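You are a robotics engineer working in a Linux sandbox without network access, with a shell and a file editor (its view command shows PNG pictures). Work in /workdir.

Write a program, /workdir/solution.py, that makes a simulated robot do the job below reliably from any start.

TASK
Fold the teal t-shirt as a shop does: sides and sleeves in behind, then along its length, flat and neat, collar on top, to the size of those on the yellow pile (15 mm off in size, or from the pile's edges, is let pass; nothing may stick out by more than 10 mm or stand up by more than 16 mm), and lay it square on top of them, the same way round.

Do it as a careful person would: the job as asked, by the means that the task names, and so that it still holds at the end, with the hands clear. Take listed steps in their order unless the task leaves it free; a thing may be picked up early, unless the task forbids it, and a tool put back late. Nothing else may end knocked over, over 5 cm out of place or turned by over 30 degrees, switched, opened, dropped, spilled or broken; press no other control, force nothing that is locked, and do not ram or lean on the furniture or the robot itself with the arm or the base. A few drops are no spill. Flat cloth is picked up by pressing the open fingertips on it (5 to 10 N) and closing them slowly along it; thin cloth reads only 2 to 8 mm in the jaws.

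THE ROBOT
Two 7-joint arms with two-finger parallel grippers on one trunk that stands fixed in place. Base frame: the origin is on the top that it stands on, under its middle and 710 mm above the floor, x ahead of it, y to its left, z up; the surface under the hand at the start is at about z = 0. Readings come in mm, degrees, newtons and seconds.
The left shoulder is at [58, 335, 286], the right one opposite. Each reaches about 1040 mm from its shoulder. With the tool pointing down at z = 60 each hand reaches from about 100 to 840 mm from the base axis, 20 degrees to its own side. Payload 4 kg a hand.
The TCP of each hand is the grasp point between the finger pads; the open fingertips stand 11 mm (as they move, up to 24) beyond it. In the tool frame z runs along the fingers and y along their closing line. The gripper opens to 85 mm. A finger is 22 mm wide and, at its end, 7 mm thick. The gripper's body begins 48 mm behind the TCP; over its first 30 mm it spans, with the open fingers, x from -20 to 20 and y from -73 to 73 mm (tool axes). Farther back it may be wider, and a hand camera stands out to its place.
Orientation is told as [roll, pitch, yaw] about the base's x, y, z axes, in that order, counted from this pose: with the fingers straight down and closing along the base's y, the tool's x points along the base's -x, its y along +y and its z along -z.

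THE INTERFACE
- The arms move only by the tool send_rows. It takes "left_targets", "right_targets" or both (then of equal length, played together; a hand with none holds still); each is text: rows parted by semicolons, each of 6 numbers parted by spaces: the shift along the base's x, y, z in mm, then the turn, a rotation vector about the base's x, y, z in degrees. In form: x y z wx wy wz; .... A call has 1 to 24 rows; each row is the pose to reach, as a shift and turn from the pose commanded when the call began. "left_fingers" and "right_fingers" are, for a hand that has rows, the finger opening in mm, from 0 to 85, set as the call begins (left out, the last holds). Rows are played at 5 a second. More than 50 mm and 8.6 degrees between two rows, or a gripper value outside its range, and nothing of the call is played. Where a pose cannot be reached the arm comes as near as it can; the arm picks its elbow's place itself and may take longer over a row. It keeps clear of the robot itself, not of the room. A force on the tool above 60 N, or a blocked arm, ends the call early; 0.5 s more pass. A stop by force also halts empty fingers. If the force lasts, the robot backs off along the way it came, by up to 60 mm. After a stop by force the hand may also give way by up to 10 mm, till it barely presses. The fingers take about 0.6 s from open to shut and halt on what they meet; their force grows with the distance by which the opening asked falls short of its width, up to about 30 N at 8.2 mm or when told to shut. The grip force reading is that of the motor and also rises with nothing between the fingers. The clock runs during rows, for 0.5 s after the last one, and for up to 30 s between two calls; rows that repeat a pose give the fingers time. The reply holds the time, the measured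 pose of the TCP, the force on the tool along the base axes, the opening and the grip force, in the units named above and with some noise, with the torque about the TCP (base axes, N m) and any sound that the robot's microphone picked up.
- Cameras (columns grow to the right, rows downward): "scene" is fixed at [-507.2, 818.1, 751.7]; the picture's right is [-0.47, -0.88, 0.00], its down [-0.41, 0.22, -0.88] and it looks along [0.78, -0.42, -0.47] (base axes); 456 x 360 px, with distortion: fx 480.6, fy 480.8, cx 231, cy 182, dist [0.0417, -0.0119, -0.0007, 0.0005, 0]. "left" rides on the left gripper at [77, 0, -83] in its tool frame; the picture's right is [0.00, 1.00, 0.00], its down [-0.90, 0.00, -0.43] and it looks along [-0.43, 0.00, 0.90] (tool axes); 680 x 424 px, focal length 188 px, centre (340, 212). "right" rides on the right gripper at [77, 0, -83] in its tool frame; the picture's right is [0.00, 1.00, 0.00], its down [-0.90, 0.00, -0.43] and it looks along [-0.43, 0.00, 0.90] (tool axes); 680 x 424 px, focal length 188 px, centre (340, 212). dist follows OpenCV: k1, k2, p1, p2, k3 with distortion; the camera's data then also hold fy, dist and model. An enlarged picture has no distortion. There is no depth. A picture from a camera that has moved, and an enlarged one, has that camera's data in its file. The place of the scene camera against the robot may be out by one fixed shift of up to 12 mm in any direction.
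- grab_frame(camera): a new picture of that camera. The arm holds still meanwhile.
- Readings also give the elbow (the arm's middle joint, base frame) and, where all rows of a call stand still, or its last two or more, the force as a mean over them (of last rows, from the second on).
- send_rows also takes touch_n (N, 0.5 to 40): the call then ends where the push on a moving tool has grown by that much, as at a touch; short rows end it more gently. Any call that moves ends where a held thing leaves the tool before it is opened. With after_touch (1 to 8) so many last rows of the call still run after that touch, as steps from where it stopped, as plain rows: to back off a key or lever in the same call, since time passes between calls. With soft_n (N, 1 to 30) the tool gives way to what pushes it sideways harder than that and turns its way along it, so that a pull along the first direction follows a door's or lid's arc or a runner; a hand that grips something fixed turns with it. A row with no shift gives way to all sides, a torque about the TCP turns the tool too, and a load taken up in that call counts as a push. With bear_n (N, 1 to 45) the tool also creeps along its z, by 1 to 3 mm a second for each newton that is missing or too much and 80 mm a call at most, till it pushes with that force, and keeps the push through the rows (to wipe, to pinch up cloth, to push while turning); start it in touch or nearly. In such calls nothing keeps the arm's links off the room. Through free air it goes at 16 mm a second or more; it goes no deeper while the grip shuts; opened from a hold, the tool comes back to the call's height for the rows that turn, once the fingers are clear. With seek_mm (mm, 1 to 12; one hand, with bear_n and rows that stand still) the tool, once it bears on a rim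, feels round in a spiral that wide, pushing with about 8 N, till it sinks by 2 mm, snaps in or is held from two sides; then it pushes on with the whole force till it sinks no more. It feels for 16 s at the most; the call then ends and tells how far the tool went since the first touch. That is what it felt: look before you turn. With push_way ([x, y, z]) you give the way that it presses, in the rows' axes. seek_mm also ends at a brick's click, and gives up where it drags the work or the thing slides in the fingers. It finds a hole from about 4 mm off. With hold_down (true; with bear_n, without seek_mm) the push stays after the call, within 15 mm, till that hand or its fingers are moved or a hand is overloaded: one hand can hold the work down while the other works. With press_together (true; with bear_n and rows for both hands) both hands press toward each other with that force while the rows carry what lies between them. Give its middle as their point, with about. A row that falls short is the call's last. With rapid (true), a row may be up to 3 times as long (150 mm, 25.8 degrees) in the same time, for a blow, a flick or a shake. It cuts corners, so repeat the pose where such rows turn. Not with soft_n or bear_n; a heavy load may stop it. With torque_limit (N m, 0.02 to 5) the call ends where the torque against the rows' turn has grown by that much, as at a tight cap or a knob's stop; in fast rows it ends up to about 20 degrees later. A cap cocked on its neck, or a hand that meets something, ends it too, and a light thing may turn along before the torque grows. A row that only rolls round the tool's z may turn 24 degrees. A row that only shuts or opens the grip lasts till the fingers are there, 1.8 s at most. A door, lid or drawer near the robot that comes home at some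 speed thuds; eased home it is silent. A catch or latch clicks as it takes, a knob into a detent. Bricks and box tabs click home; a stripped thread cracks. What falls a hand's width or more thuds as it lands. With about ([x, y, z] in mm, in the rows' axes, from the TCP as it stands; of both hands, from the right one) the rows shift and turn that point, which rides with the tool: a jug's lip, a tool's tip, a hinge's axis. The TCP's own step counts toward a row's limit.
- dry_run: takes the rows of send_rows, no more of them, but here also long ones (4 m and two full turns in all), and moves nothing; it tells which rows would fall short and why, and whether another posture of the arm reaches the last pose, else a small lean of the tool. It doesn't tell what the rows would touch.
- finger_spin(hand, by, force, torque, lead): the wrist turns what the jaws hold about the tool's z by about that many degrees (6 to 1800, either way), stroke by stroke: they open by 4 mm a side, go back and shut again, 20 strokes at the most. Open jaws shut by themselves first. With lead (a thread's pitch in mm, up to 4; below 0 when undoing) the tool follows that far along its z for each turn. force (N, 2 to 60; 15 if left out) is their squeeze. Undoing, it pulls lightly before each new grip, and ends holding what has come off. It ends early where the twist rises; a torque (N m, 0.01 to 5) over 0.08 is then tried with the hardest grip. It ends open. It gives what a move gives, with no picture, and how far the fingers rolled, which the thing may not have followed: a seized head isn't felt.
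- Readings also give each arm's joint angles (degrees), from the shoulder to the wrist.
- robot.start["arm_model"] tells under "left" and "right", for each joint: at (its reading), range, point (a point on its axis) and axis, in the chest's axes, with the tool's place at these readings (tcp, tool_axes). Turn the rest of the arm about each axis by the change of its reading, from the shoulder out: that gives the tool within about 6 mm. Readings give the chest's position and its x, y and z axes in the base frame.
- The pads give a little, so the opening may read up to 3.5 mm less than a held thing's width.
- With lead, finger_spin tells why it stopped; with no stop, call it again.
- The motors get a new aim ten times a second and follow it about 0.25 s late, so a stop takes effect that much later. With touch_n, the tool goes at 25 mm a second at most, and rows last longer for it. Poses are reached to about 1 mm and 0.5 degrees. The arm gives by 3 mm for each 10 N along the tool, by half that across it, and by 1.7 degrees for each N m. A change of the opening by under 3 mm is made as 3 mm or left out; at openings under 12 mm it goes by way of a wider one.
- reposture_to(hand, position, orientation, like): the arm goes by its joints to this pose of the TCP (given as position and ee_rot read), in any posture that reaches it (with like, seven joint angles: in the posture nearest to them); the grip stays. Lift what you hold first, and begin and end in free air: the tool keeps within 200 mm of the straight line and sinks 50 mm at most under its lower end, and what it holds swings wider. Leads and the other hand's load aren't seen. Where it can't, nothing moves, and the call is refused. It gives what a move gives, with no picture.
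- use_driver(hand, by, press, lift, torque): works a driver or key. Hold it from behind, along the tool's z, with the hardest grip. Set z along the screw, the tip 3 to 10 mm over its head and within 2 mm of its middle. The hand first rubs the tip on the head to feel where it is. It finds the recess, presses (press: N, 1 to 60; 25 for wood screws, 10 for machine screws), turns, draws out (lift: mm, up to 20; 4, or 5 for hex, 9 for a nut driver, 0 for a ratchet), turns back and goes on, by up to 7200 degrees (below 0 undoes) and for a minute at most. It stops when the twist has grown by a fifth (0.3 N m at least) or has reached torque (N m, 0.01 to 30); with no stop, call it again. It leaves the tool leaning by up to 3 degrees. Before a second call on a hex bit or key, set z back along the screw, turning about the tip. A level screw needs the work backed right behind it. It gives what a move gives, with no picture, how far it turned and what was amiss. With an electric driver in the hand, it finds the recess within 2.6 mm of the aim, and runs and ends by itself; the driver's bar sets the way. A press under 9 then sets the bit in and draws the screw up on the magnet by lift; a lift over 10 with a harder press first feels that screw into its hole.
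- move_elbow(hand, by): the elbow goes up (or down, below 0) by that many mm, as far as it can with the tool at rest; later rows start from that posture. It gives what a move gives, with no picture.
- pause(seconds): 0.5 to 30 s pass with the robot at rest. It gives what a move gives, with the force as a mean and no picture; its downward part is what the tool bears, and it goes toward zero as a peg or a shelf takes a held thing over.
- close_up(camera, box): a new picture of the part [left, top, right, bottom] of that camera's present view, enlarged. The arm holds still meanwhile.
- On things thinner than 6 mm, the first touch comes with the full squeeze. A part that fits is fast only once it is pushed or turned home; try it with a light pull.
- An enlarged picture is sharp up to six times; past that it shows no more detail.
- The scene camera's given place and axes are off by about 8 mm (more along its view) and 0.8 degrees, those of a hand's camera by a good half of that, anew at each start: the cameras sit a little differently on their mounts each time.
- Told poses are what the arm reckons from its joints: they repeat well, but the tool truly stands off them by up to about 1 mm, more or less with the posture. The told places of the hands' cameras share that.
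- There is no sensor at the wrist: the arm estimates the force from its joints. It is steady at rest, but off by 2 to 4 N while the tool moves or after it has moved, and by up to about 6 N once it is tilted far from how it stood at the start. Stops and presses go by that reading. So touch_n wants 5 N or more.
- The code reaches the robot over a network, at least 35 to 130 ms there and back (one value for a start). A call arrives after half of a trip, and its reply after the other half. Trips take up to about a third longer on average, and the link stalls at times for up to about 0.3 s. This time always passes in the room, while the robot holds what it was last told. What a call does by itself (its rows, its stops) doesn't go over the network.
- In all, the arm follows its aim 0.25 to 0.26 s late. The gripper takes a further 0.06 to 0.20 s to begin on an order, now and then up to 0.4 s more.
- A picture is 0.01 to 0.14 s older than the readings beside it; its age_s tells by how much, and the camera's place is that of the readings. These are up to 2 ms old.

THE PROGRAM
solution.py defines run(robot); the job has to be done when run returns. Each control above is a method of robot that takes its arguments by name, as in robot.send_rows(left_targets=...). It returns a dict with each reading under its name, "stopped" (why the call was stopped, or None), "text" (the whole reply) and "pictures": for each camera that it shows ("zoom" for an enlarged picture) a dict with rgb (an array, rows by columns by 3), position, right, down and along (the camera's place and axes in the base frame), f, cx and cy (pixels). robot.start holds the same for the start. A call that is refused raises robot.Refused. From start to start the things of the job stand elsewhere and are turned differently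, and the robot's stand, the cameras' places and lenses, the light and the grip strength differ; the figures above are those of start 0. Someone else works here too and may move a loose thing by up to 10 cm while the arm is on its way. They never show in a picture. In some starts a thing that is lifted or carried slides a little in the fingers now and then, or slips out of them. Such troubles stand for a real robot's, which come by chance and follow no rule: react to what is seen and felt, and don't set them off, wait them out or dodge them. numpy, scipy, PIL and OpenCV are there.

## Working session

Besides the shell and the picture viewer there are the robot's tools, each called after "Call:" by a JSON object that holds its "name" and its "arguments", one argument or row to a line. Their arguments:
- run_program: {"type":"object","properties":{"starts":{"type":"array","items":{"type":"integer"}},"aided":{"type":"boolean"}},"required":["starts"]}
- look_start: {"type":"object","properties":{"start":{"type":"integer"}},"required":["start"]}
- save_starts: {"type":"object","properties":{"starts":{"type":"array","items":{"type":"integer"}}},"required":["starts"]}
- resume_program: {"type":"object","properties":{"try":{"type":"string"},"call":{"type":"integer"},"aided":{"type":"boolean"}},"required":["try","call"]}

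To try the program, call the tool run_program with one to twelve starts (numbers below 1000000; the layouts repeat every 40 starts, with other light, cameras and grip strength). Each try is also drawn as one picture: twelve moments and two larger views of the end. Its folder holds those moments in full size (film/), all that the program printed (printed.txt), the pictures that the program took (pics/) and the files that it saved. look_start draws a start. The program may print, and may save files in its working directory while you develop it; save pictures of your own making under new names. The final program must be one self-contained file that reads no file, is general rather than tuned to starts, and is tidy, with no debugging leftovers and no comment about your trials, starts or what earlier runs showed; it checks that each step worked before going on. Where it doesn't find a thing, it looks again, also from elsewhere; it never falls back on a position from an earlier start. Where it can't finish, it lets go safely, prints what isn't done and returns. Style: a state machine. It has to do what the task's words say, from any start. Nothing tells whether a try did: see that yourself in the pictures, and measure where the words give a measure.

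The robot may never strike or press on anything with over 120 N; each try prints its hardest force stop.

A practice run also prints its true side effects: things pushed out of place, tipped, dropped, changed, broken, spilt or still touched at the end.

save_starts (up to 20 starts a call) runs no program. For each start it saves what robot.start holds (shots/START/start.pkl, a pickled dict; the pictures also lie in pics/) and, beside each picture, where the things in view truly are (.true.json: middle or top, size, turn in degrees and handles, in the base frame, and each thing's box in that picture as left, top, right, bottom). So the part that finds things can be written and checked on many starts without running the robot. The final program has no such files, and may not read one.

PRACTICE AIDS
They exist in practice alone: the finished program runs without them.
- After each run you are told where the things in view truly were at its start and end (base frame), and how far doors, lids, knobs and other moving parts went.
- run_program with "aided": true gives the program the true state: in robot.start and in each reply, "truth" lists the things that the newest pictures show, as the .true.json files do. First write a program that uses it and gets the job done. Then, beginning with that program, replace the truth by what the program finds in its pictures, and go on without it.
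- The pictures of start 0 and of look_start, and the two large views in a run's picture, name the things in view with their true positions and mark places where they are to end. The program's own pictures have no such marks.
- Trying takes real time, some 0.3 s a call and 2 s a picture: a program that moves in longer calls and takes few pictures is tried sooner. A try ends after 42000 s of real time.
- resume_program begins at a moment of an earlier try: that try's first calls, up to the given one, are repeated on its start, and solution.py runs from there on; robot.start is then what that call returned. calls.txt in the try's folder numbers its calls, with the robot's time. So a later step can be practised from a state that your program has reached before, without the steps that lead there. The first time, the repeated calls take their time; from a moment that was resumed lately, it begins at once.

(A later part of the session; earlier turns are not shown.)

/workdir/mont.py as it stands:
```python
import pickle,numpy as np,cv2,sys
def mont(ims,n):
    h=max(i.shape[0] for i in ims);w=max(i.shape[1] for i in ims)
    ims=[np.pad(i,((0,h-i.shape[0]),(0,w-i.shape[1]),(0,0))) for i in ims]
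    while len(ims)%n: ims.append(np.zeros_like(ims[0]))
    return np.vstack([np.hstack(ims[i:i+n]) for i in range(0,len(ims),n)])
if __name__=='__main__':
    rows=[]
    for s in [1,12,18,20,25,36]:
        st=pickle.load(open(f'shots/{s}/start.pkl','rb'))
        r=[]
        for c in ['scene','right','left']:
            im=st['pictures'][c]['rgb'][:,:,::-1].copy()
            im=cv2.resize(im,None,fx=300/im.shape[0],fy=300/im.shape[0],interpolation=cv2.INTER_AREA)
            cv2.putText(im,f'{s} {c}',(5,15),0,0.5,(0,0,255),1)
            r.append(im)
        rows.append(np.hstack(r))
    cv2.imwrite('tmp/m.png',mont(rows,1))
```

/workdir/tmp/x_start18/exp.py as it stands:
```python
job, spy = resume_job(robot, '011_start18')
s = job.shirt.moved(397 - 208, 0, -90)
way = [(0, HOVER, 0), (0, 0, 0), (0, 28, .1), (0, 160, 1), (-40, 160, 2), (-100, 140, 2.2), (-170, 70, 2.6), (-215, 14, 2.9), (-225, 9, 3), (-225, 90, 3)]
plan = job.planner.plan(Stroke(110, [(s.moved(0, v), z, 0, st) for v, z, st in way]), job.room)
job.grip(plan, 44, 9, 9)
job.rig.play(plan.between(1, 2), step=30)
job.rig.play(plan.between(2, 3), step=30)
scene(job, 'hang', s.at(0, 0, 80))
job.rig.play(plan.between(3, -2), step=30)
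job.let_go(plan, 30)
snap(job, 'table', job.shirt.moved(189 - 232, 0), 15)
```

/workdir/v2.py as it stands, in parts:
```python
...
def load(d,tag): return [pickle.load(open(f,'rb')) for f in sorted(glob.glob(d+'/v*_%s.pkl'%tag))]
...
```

```bash
cd /workdir; python rep2.py '026*' 2>&1 | tail -14; ./build.sh g_job.py; python an2.py '026*' 2>&1 | tail -13
```

```text
124 jaws 3.6/4.0 3.2/3.2 8.3/5.0 | w [147 153] 2nd 1 [-1, 19, 0, -7] | pitch 0 36 roll 4 -30 | top None
125 jaws 3.6/4.4 4.1/3.6 8.8/6.0 | w [152 150] 2nd 1 [-3, 1, 4, -3] | pitch -7 18 roll 0 -21 | top None
126 jaws 4.3/4.0 3.6/4.3 7.6/6.8 | w [149 144] 2nd 1 [-1, 3, 2, -11] [0, 6, 1, -15] | pitch -12 29 roll 1 2 | top None
133 jaws 3.6/4.4 3.6/2.1 5.5/6.8 | w [149 150] 2nd 1 [6, 4, 8, -14] | pitch -14 28 roll -1 -27 | top None
140 jaws 4.3/4.1 3.5/4.1 7.2/8.1 | w [141 146] 2nd 1 [-5, 2, 0, 3] | pitch 1 27 roll -2 -1 | top None
143 jaws 4.5/4.0 3.2/3.5 7.7/8.0 | w [147 150] 2nd 1 [-6, 11, 2, -6] | pitch -17 26 roll 0 -44 | top None
144 jaws 4.1/4.1 4.1/3.6 7.7/6.7 | w [155 154] 2nd 1 [-3, 7, 4, -5] [0, 8, 2, -8] | pitch -1 28 roll 0 4 | top None
146 jaws 3.5/4.4 3.5/3.3 7.3/6.8 | w [138 142] 2nd 1 [-3, -12, 4, -6] | pitch -11 31 roll 4 -38 | top None
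150 jaws 3.5/3.5 4.1/3.5 8.1/6.5 | w [146 155] 2nd 1 [1, 11, 2, 3] | pitch -5 36 roll 2 -9 | top None
153 jaws 3.1/4.0 4.0/3.6 7.1/6.3 | w [142 151] 2nd 1 [-2, 8, -2, 8] | pitch -4 39 roll 4 9 | top None
156 jaws 3.1/3.5 4.5/3.8 7.7/5.9 | w [149 153] 2nd 1 [1, 16, 0, -2] | pitch -12 30 roll 0 -43 | top None
158 jaws 2.8/3.6 4.0/4.8 8.4/6.0 | w [145 149] 2nd 1 [3, 7, -2, 8] | pitch -20 23 roll 2 -39 | top None
026:124  strip 151 153 157 | low 162 up 192 flare 35 cen  -4 -14 u  -2 198 | w0 p   0  36 dp   0   8 r1  -5   1 r2   0   0 r3   4 -30 turn -19 8.3/5.0
026:125  strip 150 156 151 | low 157 up 179 flare 28 cen   1  -2 u  -0 201 | w0 p  -7  18 dp   0   4 r1  -7  -1 r2   4  11 r3   0 -21 turn -23 8.8/6.0
026:126  strip 149 148 147 | low 152 up 172 flare 25 cen   2  -6 u  -1 197 | w0 p -12  29 dp   1   3 r1   3  -1 r2   2  33 r3   1   2 turn  15 7.6/6.8
026:133  strip 156 147 155 | low 150 up 172 flare 17 cen   1 -10 u  -8 205 | w0 p -14  28 dp   0   0 r1  -6   2 r2   1  16 r3  -1 -27 turn  -3 5.5/6.8
026:140  strip 144 147 148 | low 152 up 186 flare 38 cen  -1   0 u   1 197 | w3 p -10  16 dp   1   1 r1   5   0 r2  23  41 r3   3  -9 turn   3 7.2/8.1
026:143  strip 148 150 150 | low 156 up 184 flare 34 cen  -3  -9 u   3 199 | w1 p -17  26 dp  -4  -5 r1  15  -1 r2  21  16 r3   0 -44 turn  -5 7.7/8.0
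026:144  strip 153 158 155 | low 156 up 181 flare 26 cen  -2  -6 u  -0 201 | w0 p  -1  28 dp  -1   6 r1   0  -1 r2   0  33 r3   0   4 turn  -8 7.7/6.7
026:146  strip 140 141 144 | low 146 up 163 flare 19 cen  -2   3 u   1 201 | w0 p -11  31 dp   1   4 r1   2   1 r2   3   5 r3   4 -38 turn -21 7.3/6.8
026:150  strip 146 154 156 | low 166 up 193 flare 37 cen   4  -5 u  -3 198 | w0 p  -5  36 dp  -2   8 r1  -2  -3 r2   1  16 r3   2  -9 turn -16 8.1/6.5
026:153  strip 144 149 155 | low 158 up 197 flare 42 cen  -2  -0 u  -2 193 | w1 p  -4  39 dp   2  10 r1  -4  -1 r2   6  55 r3   4   9 turn  23 7.1/6.3
026:156  strip 151 153 157 | low 161 up 194 flare 37 cen   2  -9 u  -3 195 | w0 p -12  30 dp  -1  -1 r1  -1  -1 r2  10  19 r3   0 -43 turn  17 7.7/5.9
026:158  strip 152 149 153 | low 154 up 196 flare 43 cen   2   0 u  -5 194 | w0 p -20  23 dp   0  -2 r1   9   2 r2   3 -11 r3   2 -39 turn -33 8.4/6.0
```

View /workdir/tmp/m.png

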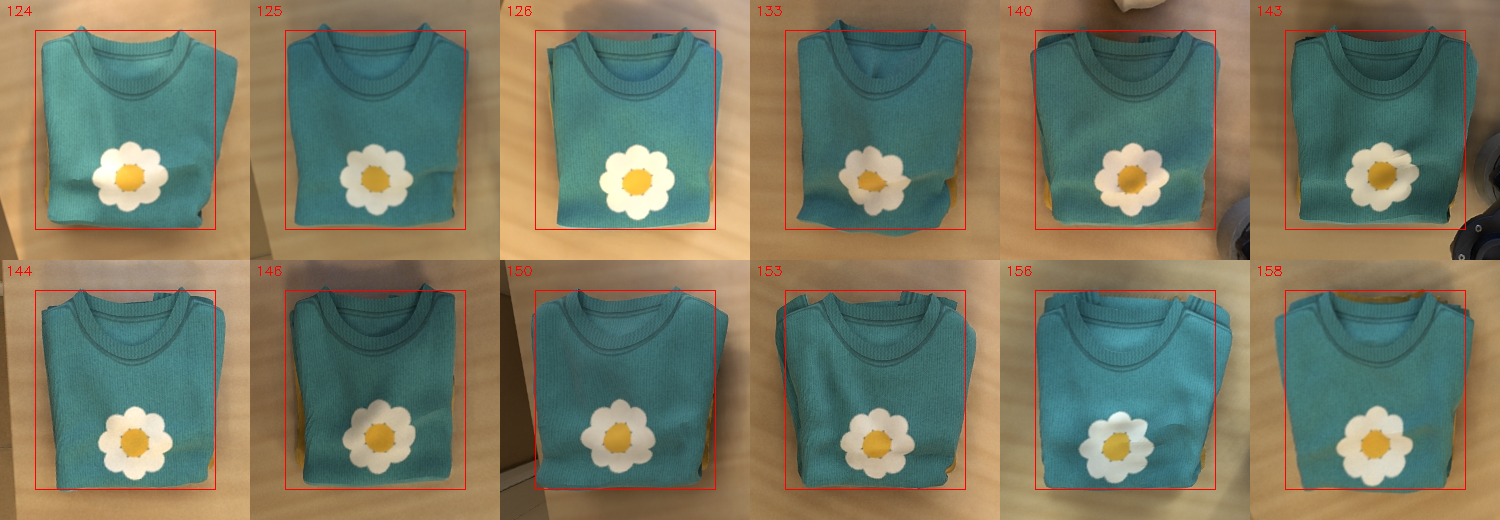

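View /workdir/tmp/s.png

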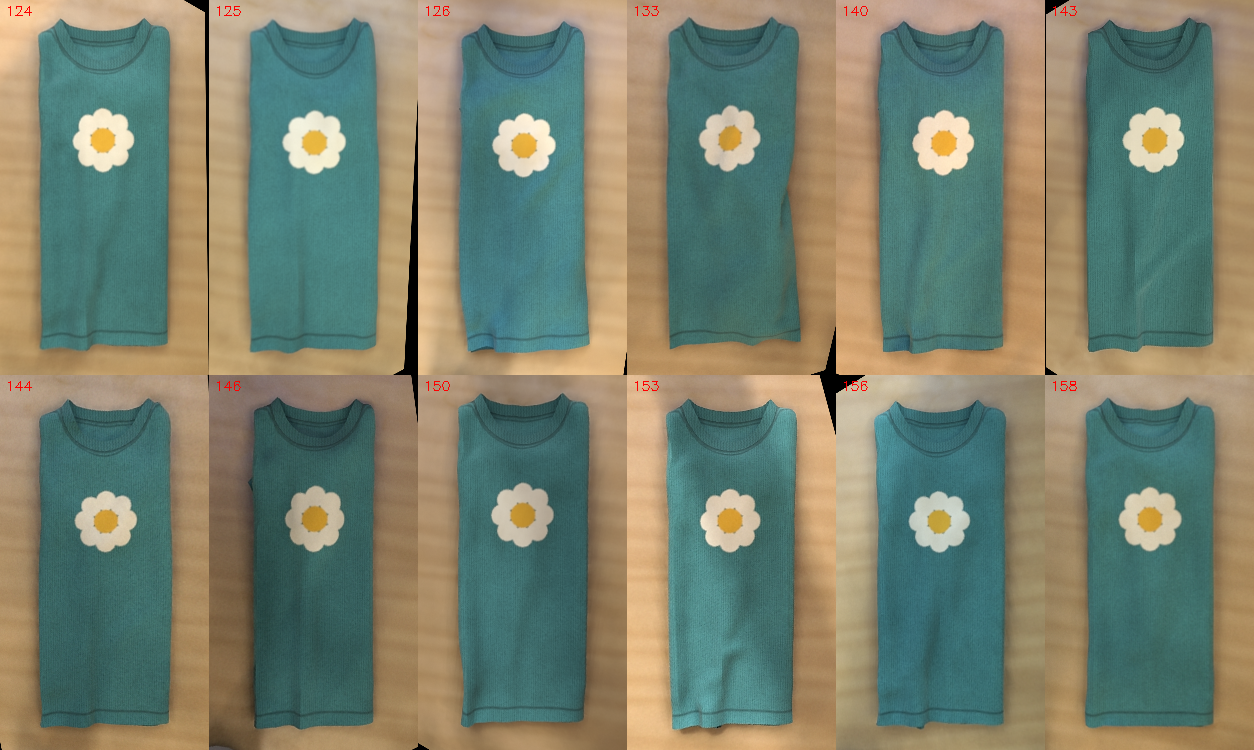

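```bash
cd /workdir; ls -la exps | head -40; ls runs | sed 's/_start.*//' | uniq -c | tr '\n' ' '; cat q.py; cat src/dev5.py
```

```text
total 20
drwxr-xr-x  2 agent agent 4096 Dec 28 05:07 .
drwxr-xr-x 13 agent agent 4096 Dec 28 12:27 ..
-rw-r--r--  1 agent agent  153 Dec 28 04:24 a.py
-rw-r--r--  1 agent agent  596 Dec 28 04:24 b.py
-rw-r--r--  1 agent agent  178 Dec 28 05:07 c.py
      1 002       1 004       2 005       2 006       1 007       6 008      12 009      12 010       2 011       1 012       1 013       1 014      12 015      12 016       1 017       1 018       1 019      12 020      12 021       1 022       1 023       1 024       1 025      12 026 import sys,os,glob
def queue(run,*bodies):
    for f in glob.glob('/workdir/tmp/queue/*'): os.remove(f)
    for i,b in enumerate(bodies):
        open('/workdir/tmp/queue/%02d.py'%i,'w').write("job,spy=resume_job(robot,'%s')\nW=LAYING_WAYS[0][0]\n%s\n"%(run,b))
import glob, re, ast
def take_job():
    for f in sorted(glob.glob('/workdir/tmp/queue/*.py')):
        try: os.rename(f, 'exp.py'); return f
        except OSError:
            try:
                os.rename(f, f + '.taken'); open('exp.py', 'w').write(open(f + '.taken').read()); return f
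            except OSError: pass
def resume_job(robot, run_dir):
    first = pickle.load(open('/workdir/shots/%d/start.pkl' % (START % 40), 'rb'))
    class R: pass
    r0 = R(); r0.start = first; r0.Refused = robot.Refused
    spy = Spy(r0); job = Job(spy); spy.r = robot; spy.note(robot.start)
    spy.last = job.rig.reading = robot.pause(seconds=0.5); job.rig.aim = {h: job.rig.pose(h) for h in HANDS}
    recs = [pickle.load(open(f, 'rb')) for f in sorted(glob.glob('/workdir/runs/%s/v*.pkl' % run_dir))]
    for r in recs:
        if np.any(r['corr']): job.eyes.corrections[r['hand']] = r['corr']
    job.pile, job.shirt = Frame(*recs[-1]['pile']), Frame(*recs[-1]['shirt'])
    job.known['shirt'] = job.shirt.at(*SHIRT.T), 130
    job.known['pile'] = job.pile.box(PILE_LOW, PILE_HIGH), 150
    line = [l for l in open('/workdir/runs/%s/log.txt' % run_dir) if l.startswith('plan fold_onto') and 'left' in l and 'right' in l][-1]
    job.style, job.numbers = ast.literal_eval(line[line.index('{'):line.index('}') + 1]), np.array(ast.literal_eval(line[line.rindex('['):]), float)
    instrument(job, spy)
    return job, spy
def scene(job, tag, point, size=170):
    spy = job.rig.robot; spy.tag = tag
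    px = job.views[[k for k in spy.start['pictures']].index('scene')].project(point + size * np.array(list(itertools.product((-.8, .8), (-.8, .8), (-.6, .6)))))[0] if not hasattr(job, 'sv') else None
    v = View(spy.r.grab_frame(camera='scene')['pictures']['scene']) if not hasattr(job, 'sview') else job.sview
    job.sview = v; px = v.project(point + size * np.array(list(itertools.product((-.8, .8), (-.8, .8), (-.6, .6)))))[0]
    r = spy.close_up('scene', [int(x) for x in (*np.maximum(px.min(0), 0), *np.minimum(px.max(0), v.rgb.shape[1::-1]))])
    t = [t for t in r.get('truth', []) if t['name'].startswith('teal')]
    if t: log('SCENE', tag, 'top', t[0]['top_z'], job.pile.local(np.array(t[0]['own_corners'])).round().tolist())
def relay(job, way, lift=0.0, opening=30, after=None, stages=None, numbers={}, shots=(), step=30):
    job.rig.holding = set(HANDS); job.folds = 2
    for k, v in numbers.items(): job.numbers[k] = v
    stroke = length_stroke(job.shirt, job.pile, way)
    if stages: stroke.stage[stroke.key_rows[4]:] = np.interp(np.arange(stroke.key_rows[4], len(stroke.stage)), stroke.key_rows[4:4 + len(stages)], stages)
    plan = job.plan = Plan(job.planner, stroke, job.style, job.numbers, job.room)
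    log('WAY', way, lift, opening, stages, numbers, 'trouble', plan.trouble)
    for h, k in (('left', 5), ('right', 11)):
        up = lift * max(0, -job.numbers[k] - 10) * np.clip(plan.stroke.stage - 2, 0, 1)
        plan.poses[h] = [(p + z * UP, a) for (p, a), z in zip(plan.poses[h], up)]
    job.rig.play({h: p[-1:] for h, p in plan.between(3, 4).items()}, step=30); k = 4
    for s in shots:
        if 4 + s > k: job.rig.play(plan.between(k, 4 + s), step=step)
        k = 4 + s; scene(job, 'lay', job.pile.at(150, 0, 110))
    if k < len(plan.stroke.key_rows) - 2: job.rig.play(plan.between(k, -2), step=step)
    if after: after(job, plan)
    else: job.let_go(opening)
    scene(job, 'lay', job.pile.at(110, 0, 60), 130)
    job.rig.robot.tag = 'check_packet'; job.laid = True; job.check_packet()
    stereo(job)
def run(robot):
    log('JOB', take_job()); exec(open('exp.py').read(), globals(), dict(robot=robot))
def hang(job, tries):
    job.rig.holding = set(HANDS); job.folds = 2; base = job.numbers.copy()
    for dp, ds, dr in tries:
        n = base.copy(); n[2] -= dp; n[8] += dp; n[4] = n[10] = dr
        stroke = length_stroke(job.shirt, job.pile, LAYING_WAYS[0][0]); stroke.span += ds
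        plan = Plan(job.planner, stroke, job.style, n, job.room); log('WAY', dp, ds, dr)
        job.rig.play({h: p[-1:] for h, p in plan.between(3, 4).items()}, step=10); job.rig.robot.pause(seconds=0.5)
        scene(job, 'lay', job.pile.at(250, 0, 150), 150)
```

```bash
cd /workdir; cat src/dev1.py | head -100; cat src/dev3.py | head -50; ls runs/026_start124 runs/026_start124/film; cat lay.py
```

```text
import os, time, pickle, builtins
_log = open('log.txt', 'w')
def log(*a): builtins.print(*a, file=_log, flush=True)
def room_for(ch, f, pf):
    sh = f.at(np.array([0, 0, 302, 302, 399.]), np.array([150, -150, 231, -231, 0.]))
    pl = pf.at(np.array([0, 0, 199, 199.]), np.array([90, -90, 90, -90.]))
    return Room(ch, [(sh, 130), (pl, 160)])
class Dev:
    def __init__(s, robot):
        s.rig = Rig(robot); s.eyes = Eyes(s.rig); s.planner = Planner(s.rig.chains); s.t0 = time.time(); s.robot = robot; s.n = 0
        s.truth = {}; s.note(robot.start)
    def note(s, r):
        for t in r.get('truth', []):
            if t['name'].startswith('teal'): s.truth['shirt'] = t
            if t['name'].startswith('folded'): s.truth['top' if t['centre'][2] > 20 else 'low'] = t
    def show(s, tag):
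        l = s.rig.reading
        log(tag, 't=%.1f' % l['time'], 'real %.0f' % (time.time() - s.t0))
        for h in HANDS: log('    ', h, l[h + '_position'], l[h + '_ee_rot'], 'F', l[h + '_ft_force'], 'op', l[h + '_opening'], 'J', l[h + '_joint angles'])
    def pic(s, tag, cam, box=None):
        r = s.robot.grab_frame(camera=cam) if box is None else s.robot.close_up(camera=cam, box=box)
        s.note(r); p = list(r['pictures'].values())[0]
        pickle.dump(dict(pic=p, truth=r.get('truth'), tag=tag, hand=cam, pose=s.rig.pose(cam) if cam in HANDS else None), open('v%02d_%s.pkl' % (s.n, tag), 'wb')); s.n += 1
        return p
    def look(s, tag, pts, **k):
        v = s.eyes.face(pts, s.room, **k); p = s.pic(tag, v['hand'])
        d = (pts - p['position']) @ np.array([p['right'], p['down'], p['along']]).T
        px = np.array([p['cx'], p['cy']]) + p['f'] * d[:, :2] / d[:, 2:]
        lo, hi = np.maximum(px.min(0) - 12, 0), np.minimum(px.max(0) + 12, [680, 424])
        s.pic(tag + 'z', v['hand'], [int(x) for x in (*lo, *hi)])
        t = s.truth['shirt']; log('look', tag, v['hand'], 'cost %.1f' % v['cost']); log('   T', {k: t[k] for k in ('centre', 'corners', 'top_z', 'own_corners', 'neck')})
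        log('   P', s.truth.get('top'))
        return v
    def pile(s, a):
        p = s.truth['top']; return Frame(p['centre'], a + (p['yaw'] + 90 - a + 90) % 180 - 90).moved(-99.5, 0)
    def stroke(s, tag, st, opening, release, plan=None, touch=5, step=30, peek=()):
        rig = s.rig; plan = plan or s.planner.plan(st, s.room)
        log('plan', tag, 'trouble %.1f cost %.1f' % (plan['trouble'], plan['cost']), plan['style'], plan['best'].round().astype(int).tolist())
        _, J = s.planner.roll_out(st, plan['style'], plan['best'][None], s.room)
        P = {h: list(zip(*[x[0] for x in st.poses(plan['style'], h, plan['best'][None])])) for h in HANDS}
        k = st.key_rows
        rig.travel({h: J[h][0, 0] for h in HANDS}, s.room); s.show('hover')
        lift = {h: touch + 12 * (1 - abs(P[h][k[1]][1][2, 2])) ** .5 for h in HANDS}
        rig.play({h: [(P[h][k[1]][0] + z * UP, P[h][k[1]][1]) for z in (40, lift[h])] for h in HANDS}, opening)
        rig.pinch(HANDS); s.show('shut')
        a = k[1] + 1
        for b in [k[i] for i in peek] + [k[-2]]:
            rig.play({h: P[h][a:b + 1] for h in HANDS}, step=step); a = b + 1
            s.show('at'); log('     model', [J[h][0, b].round().tolist() for h in HANDS])
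            if peek:
                for c in ('left', 'right', 'scene'): s.pic(tag + '_%d' % b, c)
                t = s.truth['shirt']; log('   T', {k: t[k] for k in ('centre', 'corners', 'top_z', 'own_corners', 'neck')})
        rig.send({h: [rig.aim[h]] for h in HANDS}, release)
        rig.play({h: [(rig.aim[h][0] - 22 * rig.aim[h][1][:, 2] + 10 * UP, rig.aim[h][1]), P[h][-1]] for h in HANDS}); s.show('off')
def box(f, u0, u1, v0, v1, z=10): return f.at(np.array([u0, u0, u1, u1, (u0 + u1) / 2]), np.array([v0, v1, v0, v1, (v0 + v1) / 2]), z)
def way1(e): return [(-12, 25, 25), (min(-12, e - 140), 160, 160), (e - 220, 200, 200), (e - 205, 165, 165), (e - 105, 50, 48), (e - 12, 8, 8), (e, 5, 5)]
def way2(e, kind):
    up = [(-12, 25, 25), (-12, 80, 80), (-40, 135, 135), (-85, 166, 160)]
    if kind == 0: return up + [(-150, 160, 150), (-145, 122, 122), (-58, 45, 45), (e - 10, 7, 7), (e, 5, 5)]
    return up + [(-135, 160, 140), (-120, 132, 100), (-50, 72, 42), (e - 14, 14, 10), (e, 5, 5)]
def run(robot):
    var = int(os.getcwd().split('start')[-1]) // 40
    d = Dev(robot); t = d.truth['shirt']
    c = np.array(t['own_corners']); o = (c[0] + c[1]) / 2; f = Frame(o, bearing(np.array(t['neck']) - o))
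    pf = d.pile(f.heading); d.room = room_for(d.rig.chains, f, pf)
    v1, v2, e2, kind = 65, 88, 37, var % 2
    whole = f.at(np.array([0, 0, 302, 302, 399, 200.]), np.array([150, -150, 231, -231, 0, 0.]))
    seen = []
    for h in ('right', 'left'):
        v = d.look('flat', whole, hands=[h]); d.look('flat', whole, hands=[h], unlike=[v['yaw']])
    d.look('pile', box(pf, -10, 209, -100, 100, 41))
    best = None
    for s, e in ((-1, 37), (-1, 100), (-1, 160), (1, 37)):
        g = f.moved(0, s * (e + 13 - 25))
        p = [d.planner.plan(x, d.room) for x in (side_stroke(f, s, v1, way1(e)), side_stroke(g, -s, v2, way2(e2, kind)))]
        cost = p[0]['cost'] + p[1]['cost'] + e / 60 + (s > 0)
        log('option', s, e, [(round(x['trouble'], 1), round(x['cost'], 1)) for x in p])
        if best is None or cost < best[0]: best = cost, s, e, g, p[0]
        if cost < 3: break
    _, s, e, g, plan = best
    d.stroke('side1', side_stroke(f, s, v1, way1(e)), 30, 24, plan)
    d.look('half', g.at(np.array([0, 0, 302, 399, 380, 200.]), -s * np.array([170, -110, 250, 0, -110, 0.])))
    c = np.array(d.truth['shirt']['own_corners']); hem, tip = (c[0], c[3]) if s < 0 else (c[1], c[2])
    g = Frame(hem, bearing(tip - hem) + s * bearing([302, 80])).moved(0, s * 150.5)
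    log('frame2', g.local(f.at(0, 0)).round(), round(g.heading - f.heading, 1))
    d.stroke('side2', side_stroke(g, -s, v2, way2(e2, kind)), 30, 24)
    g = g.moved(0, -s * 45)
    d.look('strip', box(g, -15, 410, -110, 110))
    t = d.truth['shirt']; c = np.array(t['corners']); c = c[np.argsort(g.local(c)[:, 0])]; hm = (c[0] + c[1]) / 2
    g = Frame(hm, bearing(np.array(t['neck']) - hm)); un = g.local(t['neck'])[0]
    pf = d.pile(f.heading)
    way = [(205, 225), (205, 200), (190, 170), (85, 60), (20, 14), (10, 9)]
    d.stroke('length', length_stroke(g, un - 201, 140, pf, 41, way), 40, 30, touch=9, peek=(3, 4))
    v = d.look('end', box(pf, -25, 225, -115, 115, 55)); d.look('end', box(pf, -25, 225, -115, 115, 55), unlike=[v['yaw']])
    d.pic('end', 'scene')
import glob
def take_job():
    for f in sorted(glob.glob('/workdir/tmp/queue/*.py')):
        try: os.rename(f, 'exp.py'); return f
        except OSError:
            try:
                os.rename(f, f + '.taken'); open('exp.py', 'w').write(open(f + '.taken').read()); return f
            except OSError: pass
def resume_job(robot, run_dir):
    if True:
        first = pickle.load(open('/workdir/shots/%d/start.pkl' % (START % 40), 'rb'))
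        class R: pass
        r0 = R(); r0.start = first; r0.Refused = robot.Refused
        spy = Spy(r0); job = Job(spy); spy.r = robot; spy.note(robot.start)
        spy.last = job.rig.reading = robot.pause(seconds=0.5); job.rig.aim = {h: job.rig.pose(h) for h in HANDS}
    last = [pickle.load(open(f, 'rb')) for f in sorted(glob.glob('/workdir/runs/%s/v*.pkl' % run_dir))][-1]
    job.eyes.corrections[last['hand']] = last['corr']
    job.pile, job.shirt = Frame(*last['pile']), Frame(*last['shirt'])
    job.known['shirt'] = job.shirt.at(*SHIRT.T), 130
    job.known['pile'] = corners(job.pile.moved(95, 0), (-95, -95), (95, 95), 0), 150
    instrument(job, spy)
    return job, spy
def zoom(job, view, cam, points):
    px = view.project(points)[0]; size = view.rgb.shape[1::-1]
    job.rig.robot.close_up(cam, [int(x) for x in (*np.maximum(px.min(0) - 10, 0), *np.minimum(px.max(0) + 10, size))])
def snap(job, tag, frame, z=PILE_TOP + 15, length=200, stereo=False):
    job.rig.robot.tag = tag; log('SNAP', tag)
    pts = corners(frame, (-25, -120), (length + 25, 120), z)
    view, hand, _ = job.look(pts, hands=list(job.eyes.corrections)[:1]); zoom(job, view, hand, pts)
    if stereo:
        job.rig.shift([hand], view.axes[:, 0] * [-70, -70, 0]); zoom(job, job.eyes.take(hand), hand, pts)
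    scene(job, tag + '_scene', frame.at(100, 0, z), 140)
    return view
def scene(job, tag, point, size=170):
    job.rig.robot.tag = tag; log('SCENE', tag)
    zoom(job, job.eyes.take('scene'), 'scene', point + size * np.array(list(itertools.product((-.8, .8), (-.8, .8), (-.6, .6)))))
def hang_fold(job, span, opening, force, splay=0, half=COLLAR_HALF, way=None, out=30):
    global LENGTH_SPAN, LAYING_WAY
    LENGTH_SPAN = span; LAYING_WAY = way or LAYING_WAY
    s = length_stroke(job.shirt.moved(397 - half, 0), job.pile); s.splay = splay
    plan = job.planner.plan(s, job.room)
    job.grip(plan, opening, force, 9)
    job.rig.play(plan.between(1, 2), step=30)
    job.rig.play(plan.between(2, 3), step=30)
    scene(job, 'hang', np.mean([job.rig.aim[h][0] for h in plan.poses], 0) - 130 * UP)
    job.rig.play(plan.between(3, 4), step=30)
    scene(job, 'hang', np.mean([job.rig.aim[h][0] for h in plan.poses], 0) - 130 * UP)
    job.rig.play(plan.between(4, -2), step=30)
    job.let_go(plan, out)
def tidy(job, us, inner=86, z=39):
runs/026_start124:
calls.txt
film
film.png
log.txt
pics
printed.txt
solution.py
v00_measure_shirt.pkl
v01_measure_shirt.pkl
v02_find_pile.pkl
v03_fold_first_side.pkl
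v04_fold_first_side.pkl
v05_check_shirt.pkl
v06_check_shirtz.pkl
v07_fold_second_side.pkl
v08_fold_second_side.pkl
v09_check_shirt.pkl
v10_check_shirtz.pkl
v11_measure_pile.pkl
v12_fold_onto_pile.pkl
v13_fold_onto_pile.pkl
v14_fold_onto_pile.pkl
v15_fold_onto_pile.pkl
v16_check_packet.pkl
v17_check_packetz.pkl
v18_end.pkl
v19_endz.pkl
v20_end.pkl
v21_endz.pkl
v22_end.pkl
v23_endz.pkl
v24_end.pkl
v25_endz.pkl

runs/026_start124/film:
00_0s.png
01_20s.png
02_58s.png
03_78s.png
04_90s.png
05_107s.png
06_113s.png
07_130s.png
08_146s.png
09_170s.png
10_189s.png
11_208s.png
import json,pickle,numpy as np
def things(n): return sum([json.load(open(f'/workdir/shots/{n%40}/pics/000_{c}.true.json'))['things'] for c in ('left','right','scene')],[])
def layout(n):
    T=things(n);t=[t for t in T if t['name'].startswith('teal')][0]
    c=np.array(t['own_corners']);o=(c[0]+c[1])/2;o[2]=0
    U=np.array(t['neck'])-o;a=np.degrees(np.arctan2(U[1],U[0]))
    P=[p for p in T if p['name'].startswith('folded') and p['centre'][2]>20]
    if not P:
        x,y,b={20:(-112.2,107.1,56.4),23:(-144.7,79.0,47.0)}[n%40];return o,a,np.array([x+96*np.cos(np.radians(b)),y+96*np.sin(np.radians(b)),0]),b
    p=P[0];return o,a,np.array(p['centre'])*[1,1,0],a+(p['yaw']+90-a+90)%180-90
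def start(n): return pickle.load(open(f'/workdir/shots/{n%40}/start.pkl','rb'))
if __name__=='__main__':
    for n in range(40):
        o,a,p,b=layout(n);U=np.array([np.cos(np.radians(a)),np.sin(np.radians(a)),0]);V=np.cross([0,0,1],U)
        j=[t for t in things(n) if t['name'].startswith('yellow sham')]
        r=lambda q:'(%4.0f %4.0f)'%((q-o)@U,(q-o)@V)
        print(n,'hem',o[:2].round(),'%.0f'%a,'| pile',None if p is None else (p[:2].round().tolist(),round(b),r(p)),'| box',r(np.array(j[0]['centre'])) if j else None)
```

View /workdir/runs/026_start124/film.png

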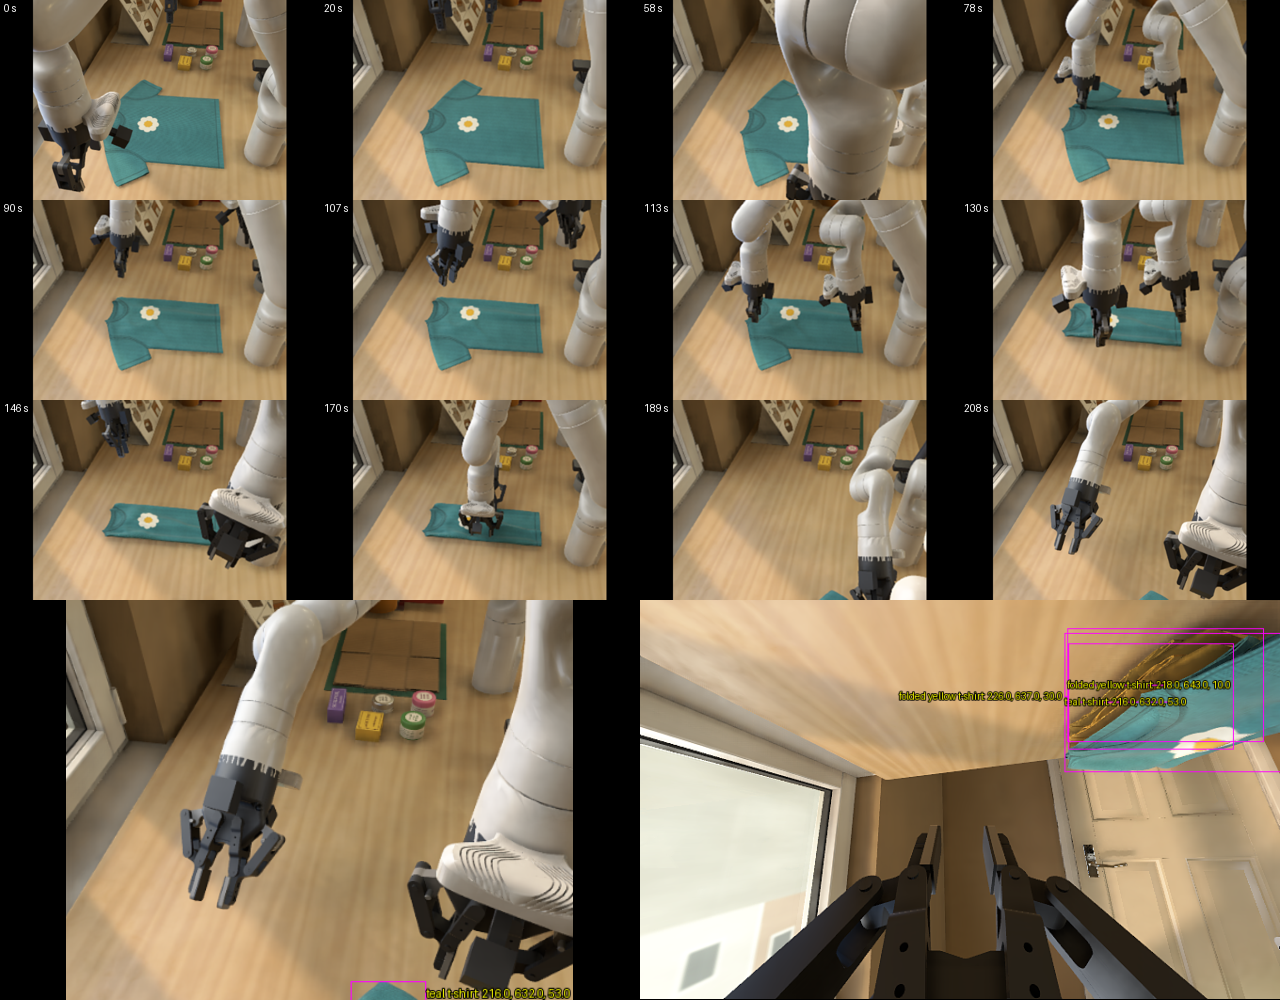

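```bash
cd /workdir; sed -n 50,80p src/dev3.py; cat exps/*; for d in runs/01[1-4]* runs/017* runs/018* runs/019*; do echo "== $d"; cat $d/exp.py 2>/dev/null | head -8; done; python lay.py | cut -c1-110
```

```text
def tidy(job, us, inner=86, z=39):
    """push both sides in"""
    f = job.pile.moved(us[0], 0, -90); plan = None
    stroke = Stroke(2 * 128, [(f, 140, 0, 0), (f, z, 0, 0), (job.pile.moved(us[-1], 0, -90), z, 0, 3)])
    rig = job.rig; goals = {}; sides = {}
    left_side = 1 if job.pile.at(100, 100)[1] - job.pile.at(100, -100)[1] - (job.pile.at(100, 100)[0] - job.pile.at(100, -100)[0]) > 0 else -1
    for hand, side in zip(HANDS, (left_side, -left_side)):
        chain = rig.chains[hand]; cand = [(fl, sw, r) for fl in (0, 1) for sw in (-20, 0, 20) for r in (0, 10, 20)]
        ax = np.array([tool_axes(job.pile.heading, -side * r, 0, fl) for fl, sw, r in cand]); pos = job.pile.at(us[0], side * 125, 120) - 24 * ax[:, :, 2]
        J = chain.posture(pos, ax, np.array([c[1] for c in cand], float)); limbs, tcp = chain.limbs(J)
        cost = arm_trouble(chain, J, limbs, job.room) + np.linalg.norm(tcp - pos, axis=1) + 0.002 * np.abs(J - rig.joints(hand)).sum(1) + 0.02 * np.array([c[2] for c in cand])
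        k = np.argmin(cost); goals[hand] = J[k]; sides[hand] = side, ax[k]; log('tidy', hand, side, cand[k], cost[k])
    rig.travel(goals, job.room)
    P = lambda u, v, zz: {h: [(job.pile.at(u, s * v, zz) - 24 * a[:, 2], a)] for h, (s, a) in sides.items()}
    rig.play(P(us[0], 125, z + 30), 0); 
    for u in us:
        rig.play({h: P(u, 122, z)[h] + P(u, inner + 7, z)[h] * 2 + P(u, 122, z)[h] for h in HANDS}, step=20)
    rig.play(P(us[-1], 125, 140))
def run(robot):
    name = take_job(); log('EXP', name, time.strftime('%H:%M:%S')); print(name, time.strftime('%H:%M:%S'))
    exec(open('exp.py').read(), globals(), dict(robot=robot))
    print('end', time.strftime('%H:%M:%S'))
job, spy = resume_job(robot, '011_start18')
hang_fold(job, 100, 56, 11)
snap(job, 'end', job.pile)
tidy(job, [170, 145, 120])
snap(job, 'end', job.pile)
job, spy = resume_job(robot, '011_start18')
s = job.shirt.moved(397 - 208, 0, -90)
way = [(0, HOVER, 0), (0, 0, 0), (0, 28, .1), (0, 160, 1), (-40, 160, 2), (-100, 140, 2.2), (-170, 70, 2.6), (-215, 14, 2.9), (-225, 9, 3), (-225, 90, 3)]
plan = job.planner.plan(Stroke(110, [(s.moved(0, v), z, 0, st) for v, z, st in way]), job.room)
job.grip(plan, 44, 9, 9)
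job.rig.play(plan.between(1, 2), step=30)
job.rig.play(plan.between(2, 3), step=30)
scene(job, 'hang', s.at(0, 0, 80))
job.rig.play(plan.between(3, -2), step=30)
job.let_go(plan, 30)
snap(job, 'table', job.shirt.moved(189 - 232, 0), 15)
job, spy = resume_job(robot, '011_start18')
hang_fold(job, 0, 56, 11, half=200, way=[(205, 215), (205, 190), (190, 160), (90, 56), (32, 14), (22, 9)])
snap(job, 'end', job.pile)
== runs/011_start18
== runs/011_start258
== runs/012_start18
job, spy = resume_job(robot, '011_start18')
hang_fold(job, 100, 56, 11)
snap(job, 'end', job.pile)
== runs/013_start18
job, spy = resume_job(robot, '011_start18')
s = job.shirt.moved(397 - 208, 0, -90)
way = [(0, HOVER, 0), (0, 0, 0), (0, 28, .1), (0, 160, 1), (-40, 160, 2), (-100, 140, 2.2), (-170, 70, 2.6), (-215, 14, 2.9), (-225, 9, 3), (-225, 90, 3)]
plan = job.planner.plan(Stroke(110, [(s.moved(0, v), z, 0, st) for v, z, st in way]), job.room)
job.grip(plan, 44, 9, 9)
job.rig.play(plan.between(1, 2), step=30)
job.rig.play(plan.between(2, 3), step=30)
scene(job, 'hang', s.at(0, 0, 80))
== runs/014_start18
job, spy = resume_job(robot, '011_start18')
hang_fold(job, 0, 56, 11, half=200, way=[(205, 215), (205, 190), (190, 160), (90, 56), (32, 14), (22, 9)])
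snap(job, 'end', job.pile)
== runs/017_start112
job, spy = resume_job(robot, '016_start112'); relay(job, [(205,215),(205,190),(190,160),(140,108),(92,58),(31,14),(21,9)], 84, (0,2,3,4,6))
== runs/018_start112
job, spy = resume_job(robot, '016_start112'); relay(job, [(240,215),(238,180),(205,150),(150,110),(92,62),(31,16),(21,9)], 84, (0,2,3,4,6))
== runs/019_start112
job, spy = resume_job(robot, '016_start112'); relay(job, [(270,215),(262,150),(205,125),(150,100),(92,62),(31,16),(21,9)], 84, (0,2,3,4,6))
0 hem [215. 204.] 10 | pile ([234.0, 628.0], -10, '(  94  413)') | box (  60 -313)
1 hem [114.   2.] -2 | pile ([266.0, 372.0], -24, '( 141  374)') | box ( 227 -339)
2 hem [176. 226.] 4 | pile ([192.0, 534.0], 2, '(  38  306)') | box ( 128 -379)
3 hem [176. 276.] 4 | pile ([232.0, 642.0], 3, '(  82  361)') | box ( 128 -379)
4 hem [176. 250.] 3 | pile ([226.0, 637.0], -16, '(  72  383)') | box ( 135 -352)
5 hem [188.  64.] 9 | pile ([237.0, 488.0], -13, '( 117  411)') | box (  90 -325)
6 hem [169. 260.] 5 | pile ([179.0, 667.0], 21, '(  47  404)') | box (  83 -312)
7 hem [176. 326.] 4 | pile ([266.0, 667.0], 2, '( 114  334)') | box ( 128 -379)
8 hem [126. -24.] 4 | pile ([262.0, 332.0], 13, '( 161  346)') | box ( 128 -379)
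9 hem [124.  60.] 10 | pile ([261.0, 485.0], -10, '( 207  396)') | box ( 104 -324)
10 hem [179. -18.] -0 | pile ([273.0, 399.0], 5, '(  91  418)') | box ( 153 -324)
11 hem [114. -60.] 1 | pile ([361.0, 340.0], 12, '( 252  398)') | box ( 162 -334)
12 hem [226. 124.] -86 | pile ([515.0, 86.0], -75, '(  59  286)') | box None
13 hem [129. 129.] 3 | pile ([166.0, 530.0], 1, '(  61  398)') | box ( 132 -330)
14 hem [176. 176.] 4 | pile ([248.0, 512.0], 1, '(  96  330)') | box ( 128 -379)
15 hem [153. 150.] 11 | pile ([251.0, 563.0], 30, '( 177  385)') | box ( 116 -323)
16 hem [138. 236.] 1 | pile ([206.0, 634.0], -5, '(  73  397)') | box ( 189 -332)
17 hem [158. 248.] 4 | pile ([281.0, 648.0], 6, '( 152  390)') | box ( 145 -353)
18 hem [ 496. -138.] 85 | pile ([187.0, -63.0], 110, '(  49  314)') | box None
19 hem [ 524. -116.] 97 | pile ([203.0, -124.0], 105, '(  34  319)') | box None
20 hem [ 142. -194.] 54 | pile ([-59.0, 187.0], 56, '( 191  386)') | box ( 117 -328)
21 hem [ 78. -52.] -2 | pile ([281.0, 351.0], 11, '( 192  409)') | box ( 211 -335)
22 hem [198. 158.] 9 | pile ([194.0, 557.0], -26, '(  58  395)') | box (  85 -318)
23 hem [ 163. -156.] 52 | pile ([-79.0, 149.0], 47, '(  92  378)') | box (  84 -331)
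24 hem [176. 276.] 4 | pile ([420.0, 664.0], -2, '( 271  370)') | box ( 128 -379)
25 hem [ 522. -141.] 92 | pile ([184.0, -56.0], 101, '(  94  335)') | box ( 162 -326)
26 hem [146. 230.] 5 | pile ([154.0, 593.0], -14, '(  42  361)') | box ( 153 -338)
27 hem [190. 138.] -2 | pile ([291.0, 528.0], -7, '(  88  393)') | box ( 151 -327)
28 hem [ 543. -142.] 96 | pile ([198.0, -56.0], 83, '( 120  335)') | box None
29 hem [ 534. -116.] 100 | pile ([180.0, -74.0], 70, '( 100  342)') | box None
30 hem [169. 182.] 6 | pile ([288.0, 599.0], -9, '( 163  402)') | box (  75 -335)
31 hem [133. 248.] 1 | pile ([166.0, 595.0], 29, '(  39  346)') | box ( 191 -345)
32 hem [ 512. -146.] 90 | pile ([197.0, -102.0], 78, '(  46  315)') | box None
33 hem [203. 292.] 0 | pile ([175.0, 650.0], 23, '( -26  358)') | box ( 125 -336)
34 hem [222. -36.] 8 | pile ([274.0, 348.0], 9, '( 104  373)') | box (  66 -319)
35 hem [148. 182.] 4 | pile ([227.0, 554.0], -28, '( 107  365)') | box ( 157 -338)
36 hem [128. 208.] -8 | pile ([128.0, 516.0], 8, '( -45  305)') | box ( 201 -325)
37 hem [226. 124.] -86 | pile ([573.0, 120.0], -67, '(  29  346)') | box None
38 hem [158. 166.] 9 | pile ([168.0, 534.0], -24, '(  68  361)') | box ( 122 -333)
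39 hem [194. 244.] 11 | pile ([253.0, 681.0], -10, '( 140  419)') | box (  81 -307)
```

```bash
cd /workdir; ls runs/013_start18 runs/013_start18/pics runs/012_start18/pics runs/014_start18/pics; python - <<'EOF'
import cv2,glob,numpy as np
from mont import mont
ims=[]
for d in ('012','013','014'):
    for f in sorted(glob.glob(f'runs/{d}_start18/v*z.pkl')):
        import pickle
        r=pickle.load(open(f,'rb'));im=np.ascontiguousarray(r['pic']['rgb'][:,:,::-1]);s=360/max(im.shape[:2]);im=cv2.resize(im,None,fx=s,fy=s,interpolation=cv2.INTER_AREA)
        cv2.putText(im,d+f.split('/')[-1],(5,15),0,.45,(0,0,255),1);ims.append(im)
cv2.imwrite('tmp/m.png',mont(ims,4))
EOF
```

```text
runs/012_start18/pics:
045_zoom.json
045_zoom.png
056_scene.json
056_scene.png
057_zoom.json
057_zoom.png
065_left.json
065_left.png
066_zoom.json
066_zoom.png
068_left.json
068_left.png
069_zoom.json
069_zoom.png
070_scene.json
070_scene.png
071_zoom.json
071_zoom.png

runs/013_start18:
calls.txt
exp.py
film
film.png
log.txt
pics
printed.txt
solution.py
v00_hang.pkl
v01_hangz.pkl
v02_table.pkl
v03_tablez.pkl
v04_table.pkl
v05_tablez.pkl
v06_table_scene.pkl
v07_table_scenez.pkl

runs/013_start18/pics:
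046_zoom.json
046_zoom.png
057_scene.json
057_scene.png
058_zoom.json
058_zoom.png
067_left.json
067_left.png
068_zoom.json
068_zoom.png
070_left.json
070_left.png
071_zoom.json
071_zoom.png
072_scene.json
072_scene.png
073_zoom.json
073_zoom.png

runs/014_start18/pics:
046_zoom.json
046_zoom.png
058_scene.json
058_scene.png
059_zoom.json
059_zoom.png
061_scene.json
061_scene.png
062_zoom.json
062_zoom.png
068_left.json
068_left.png
069_zoom.json
069_zoom.png
070_scene.json
070_scene.png
071_zoom.json
071_zoom.png
```

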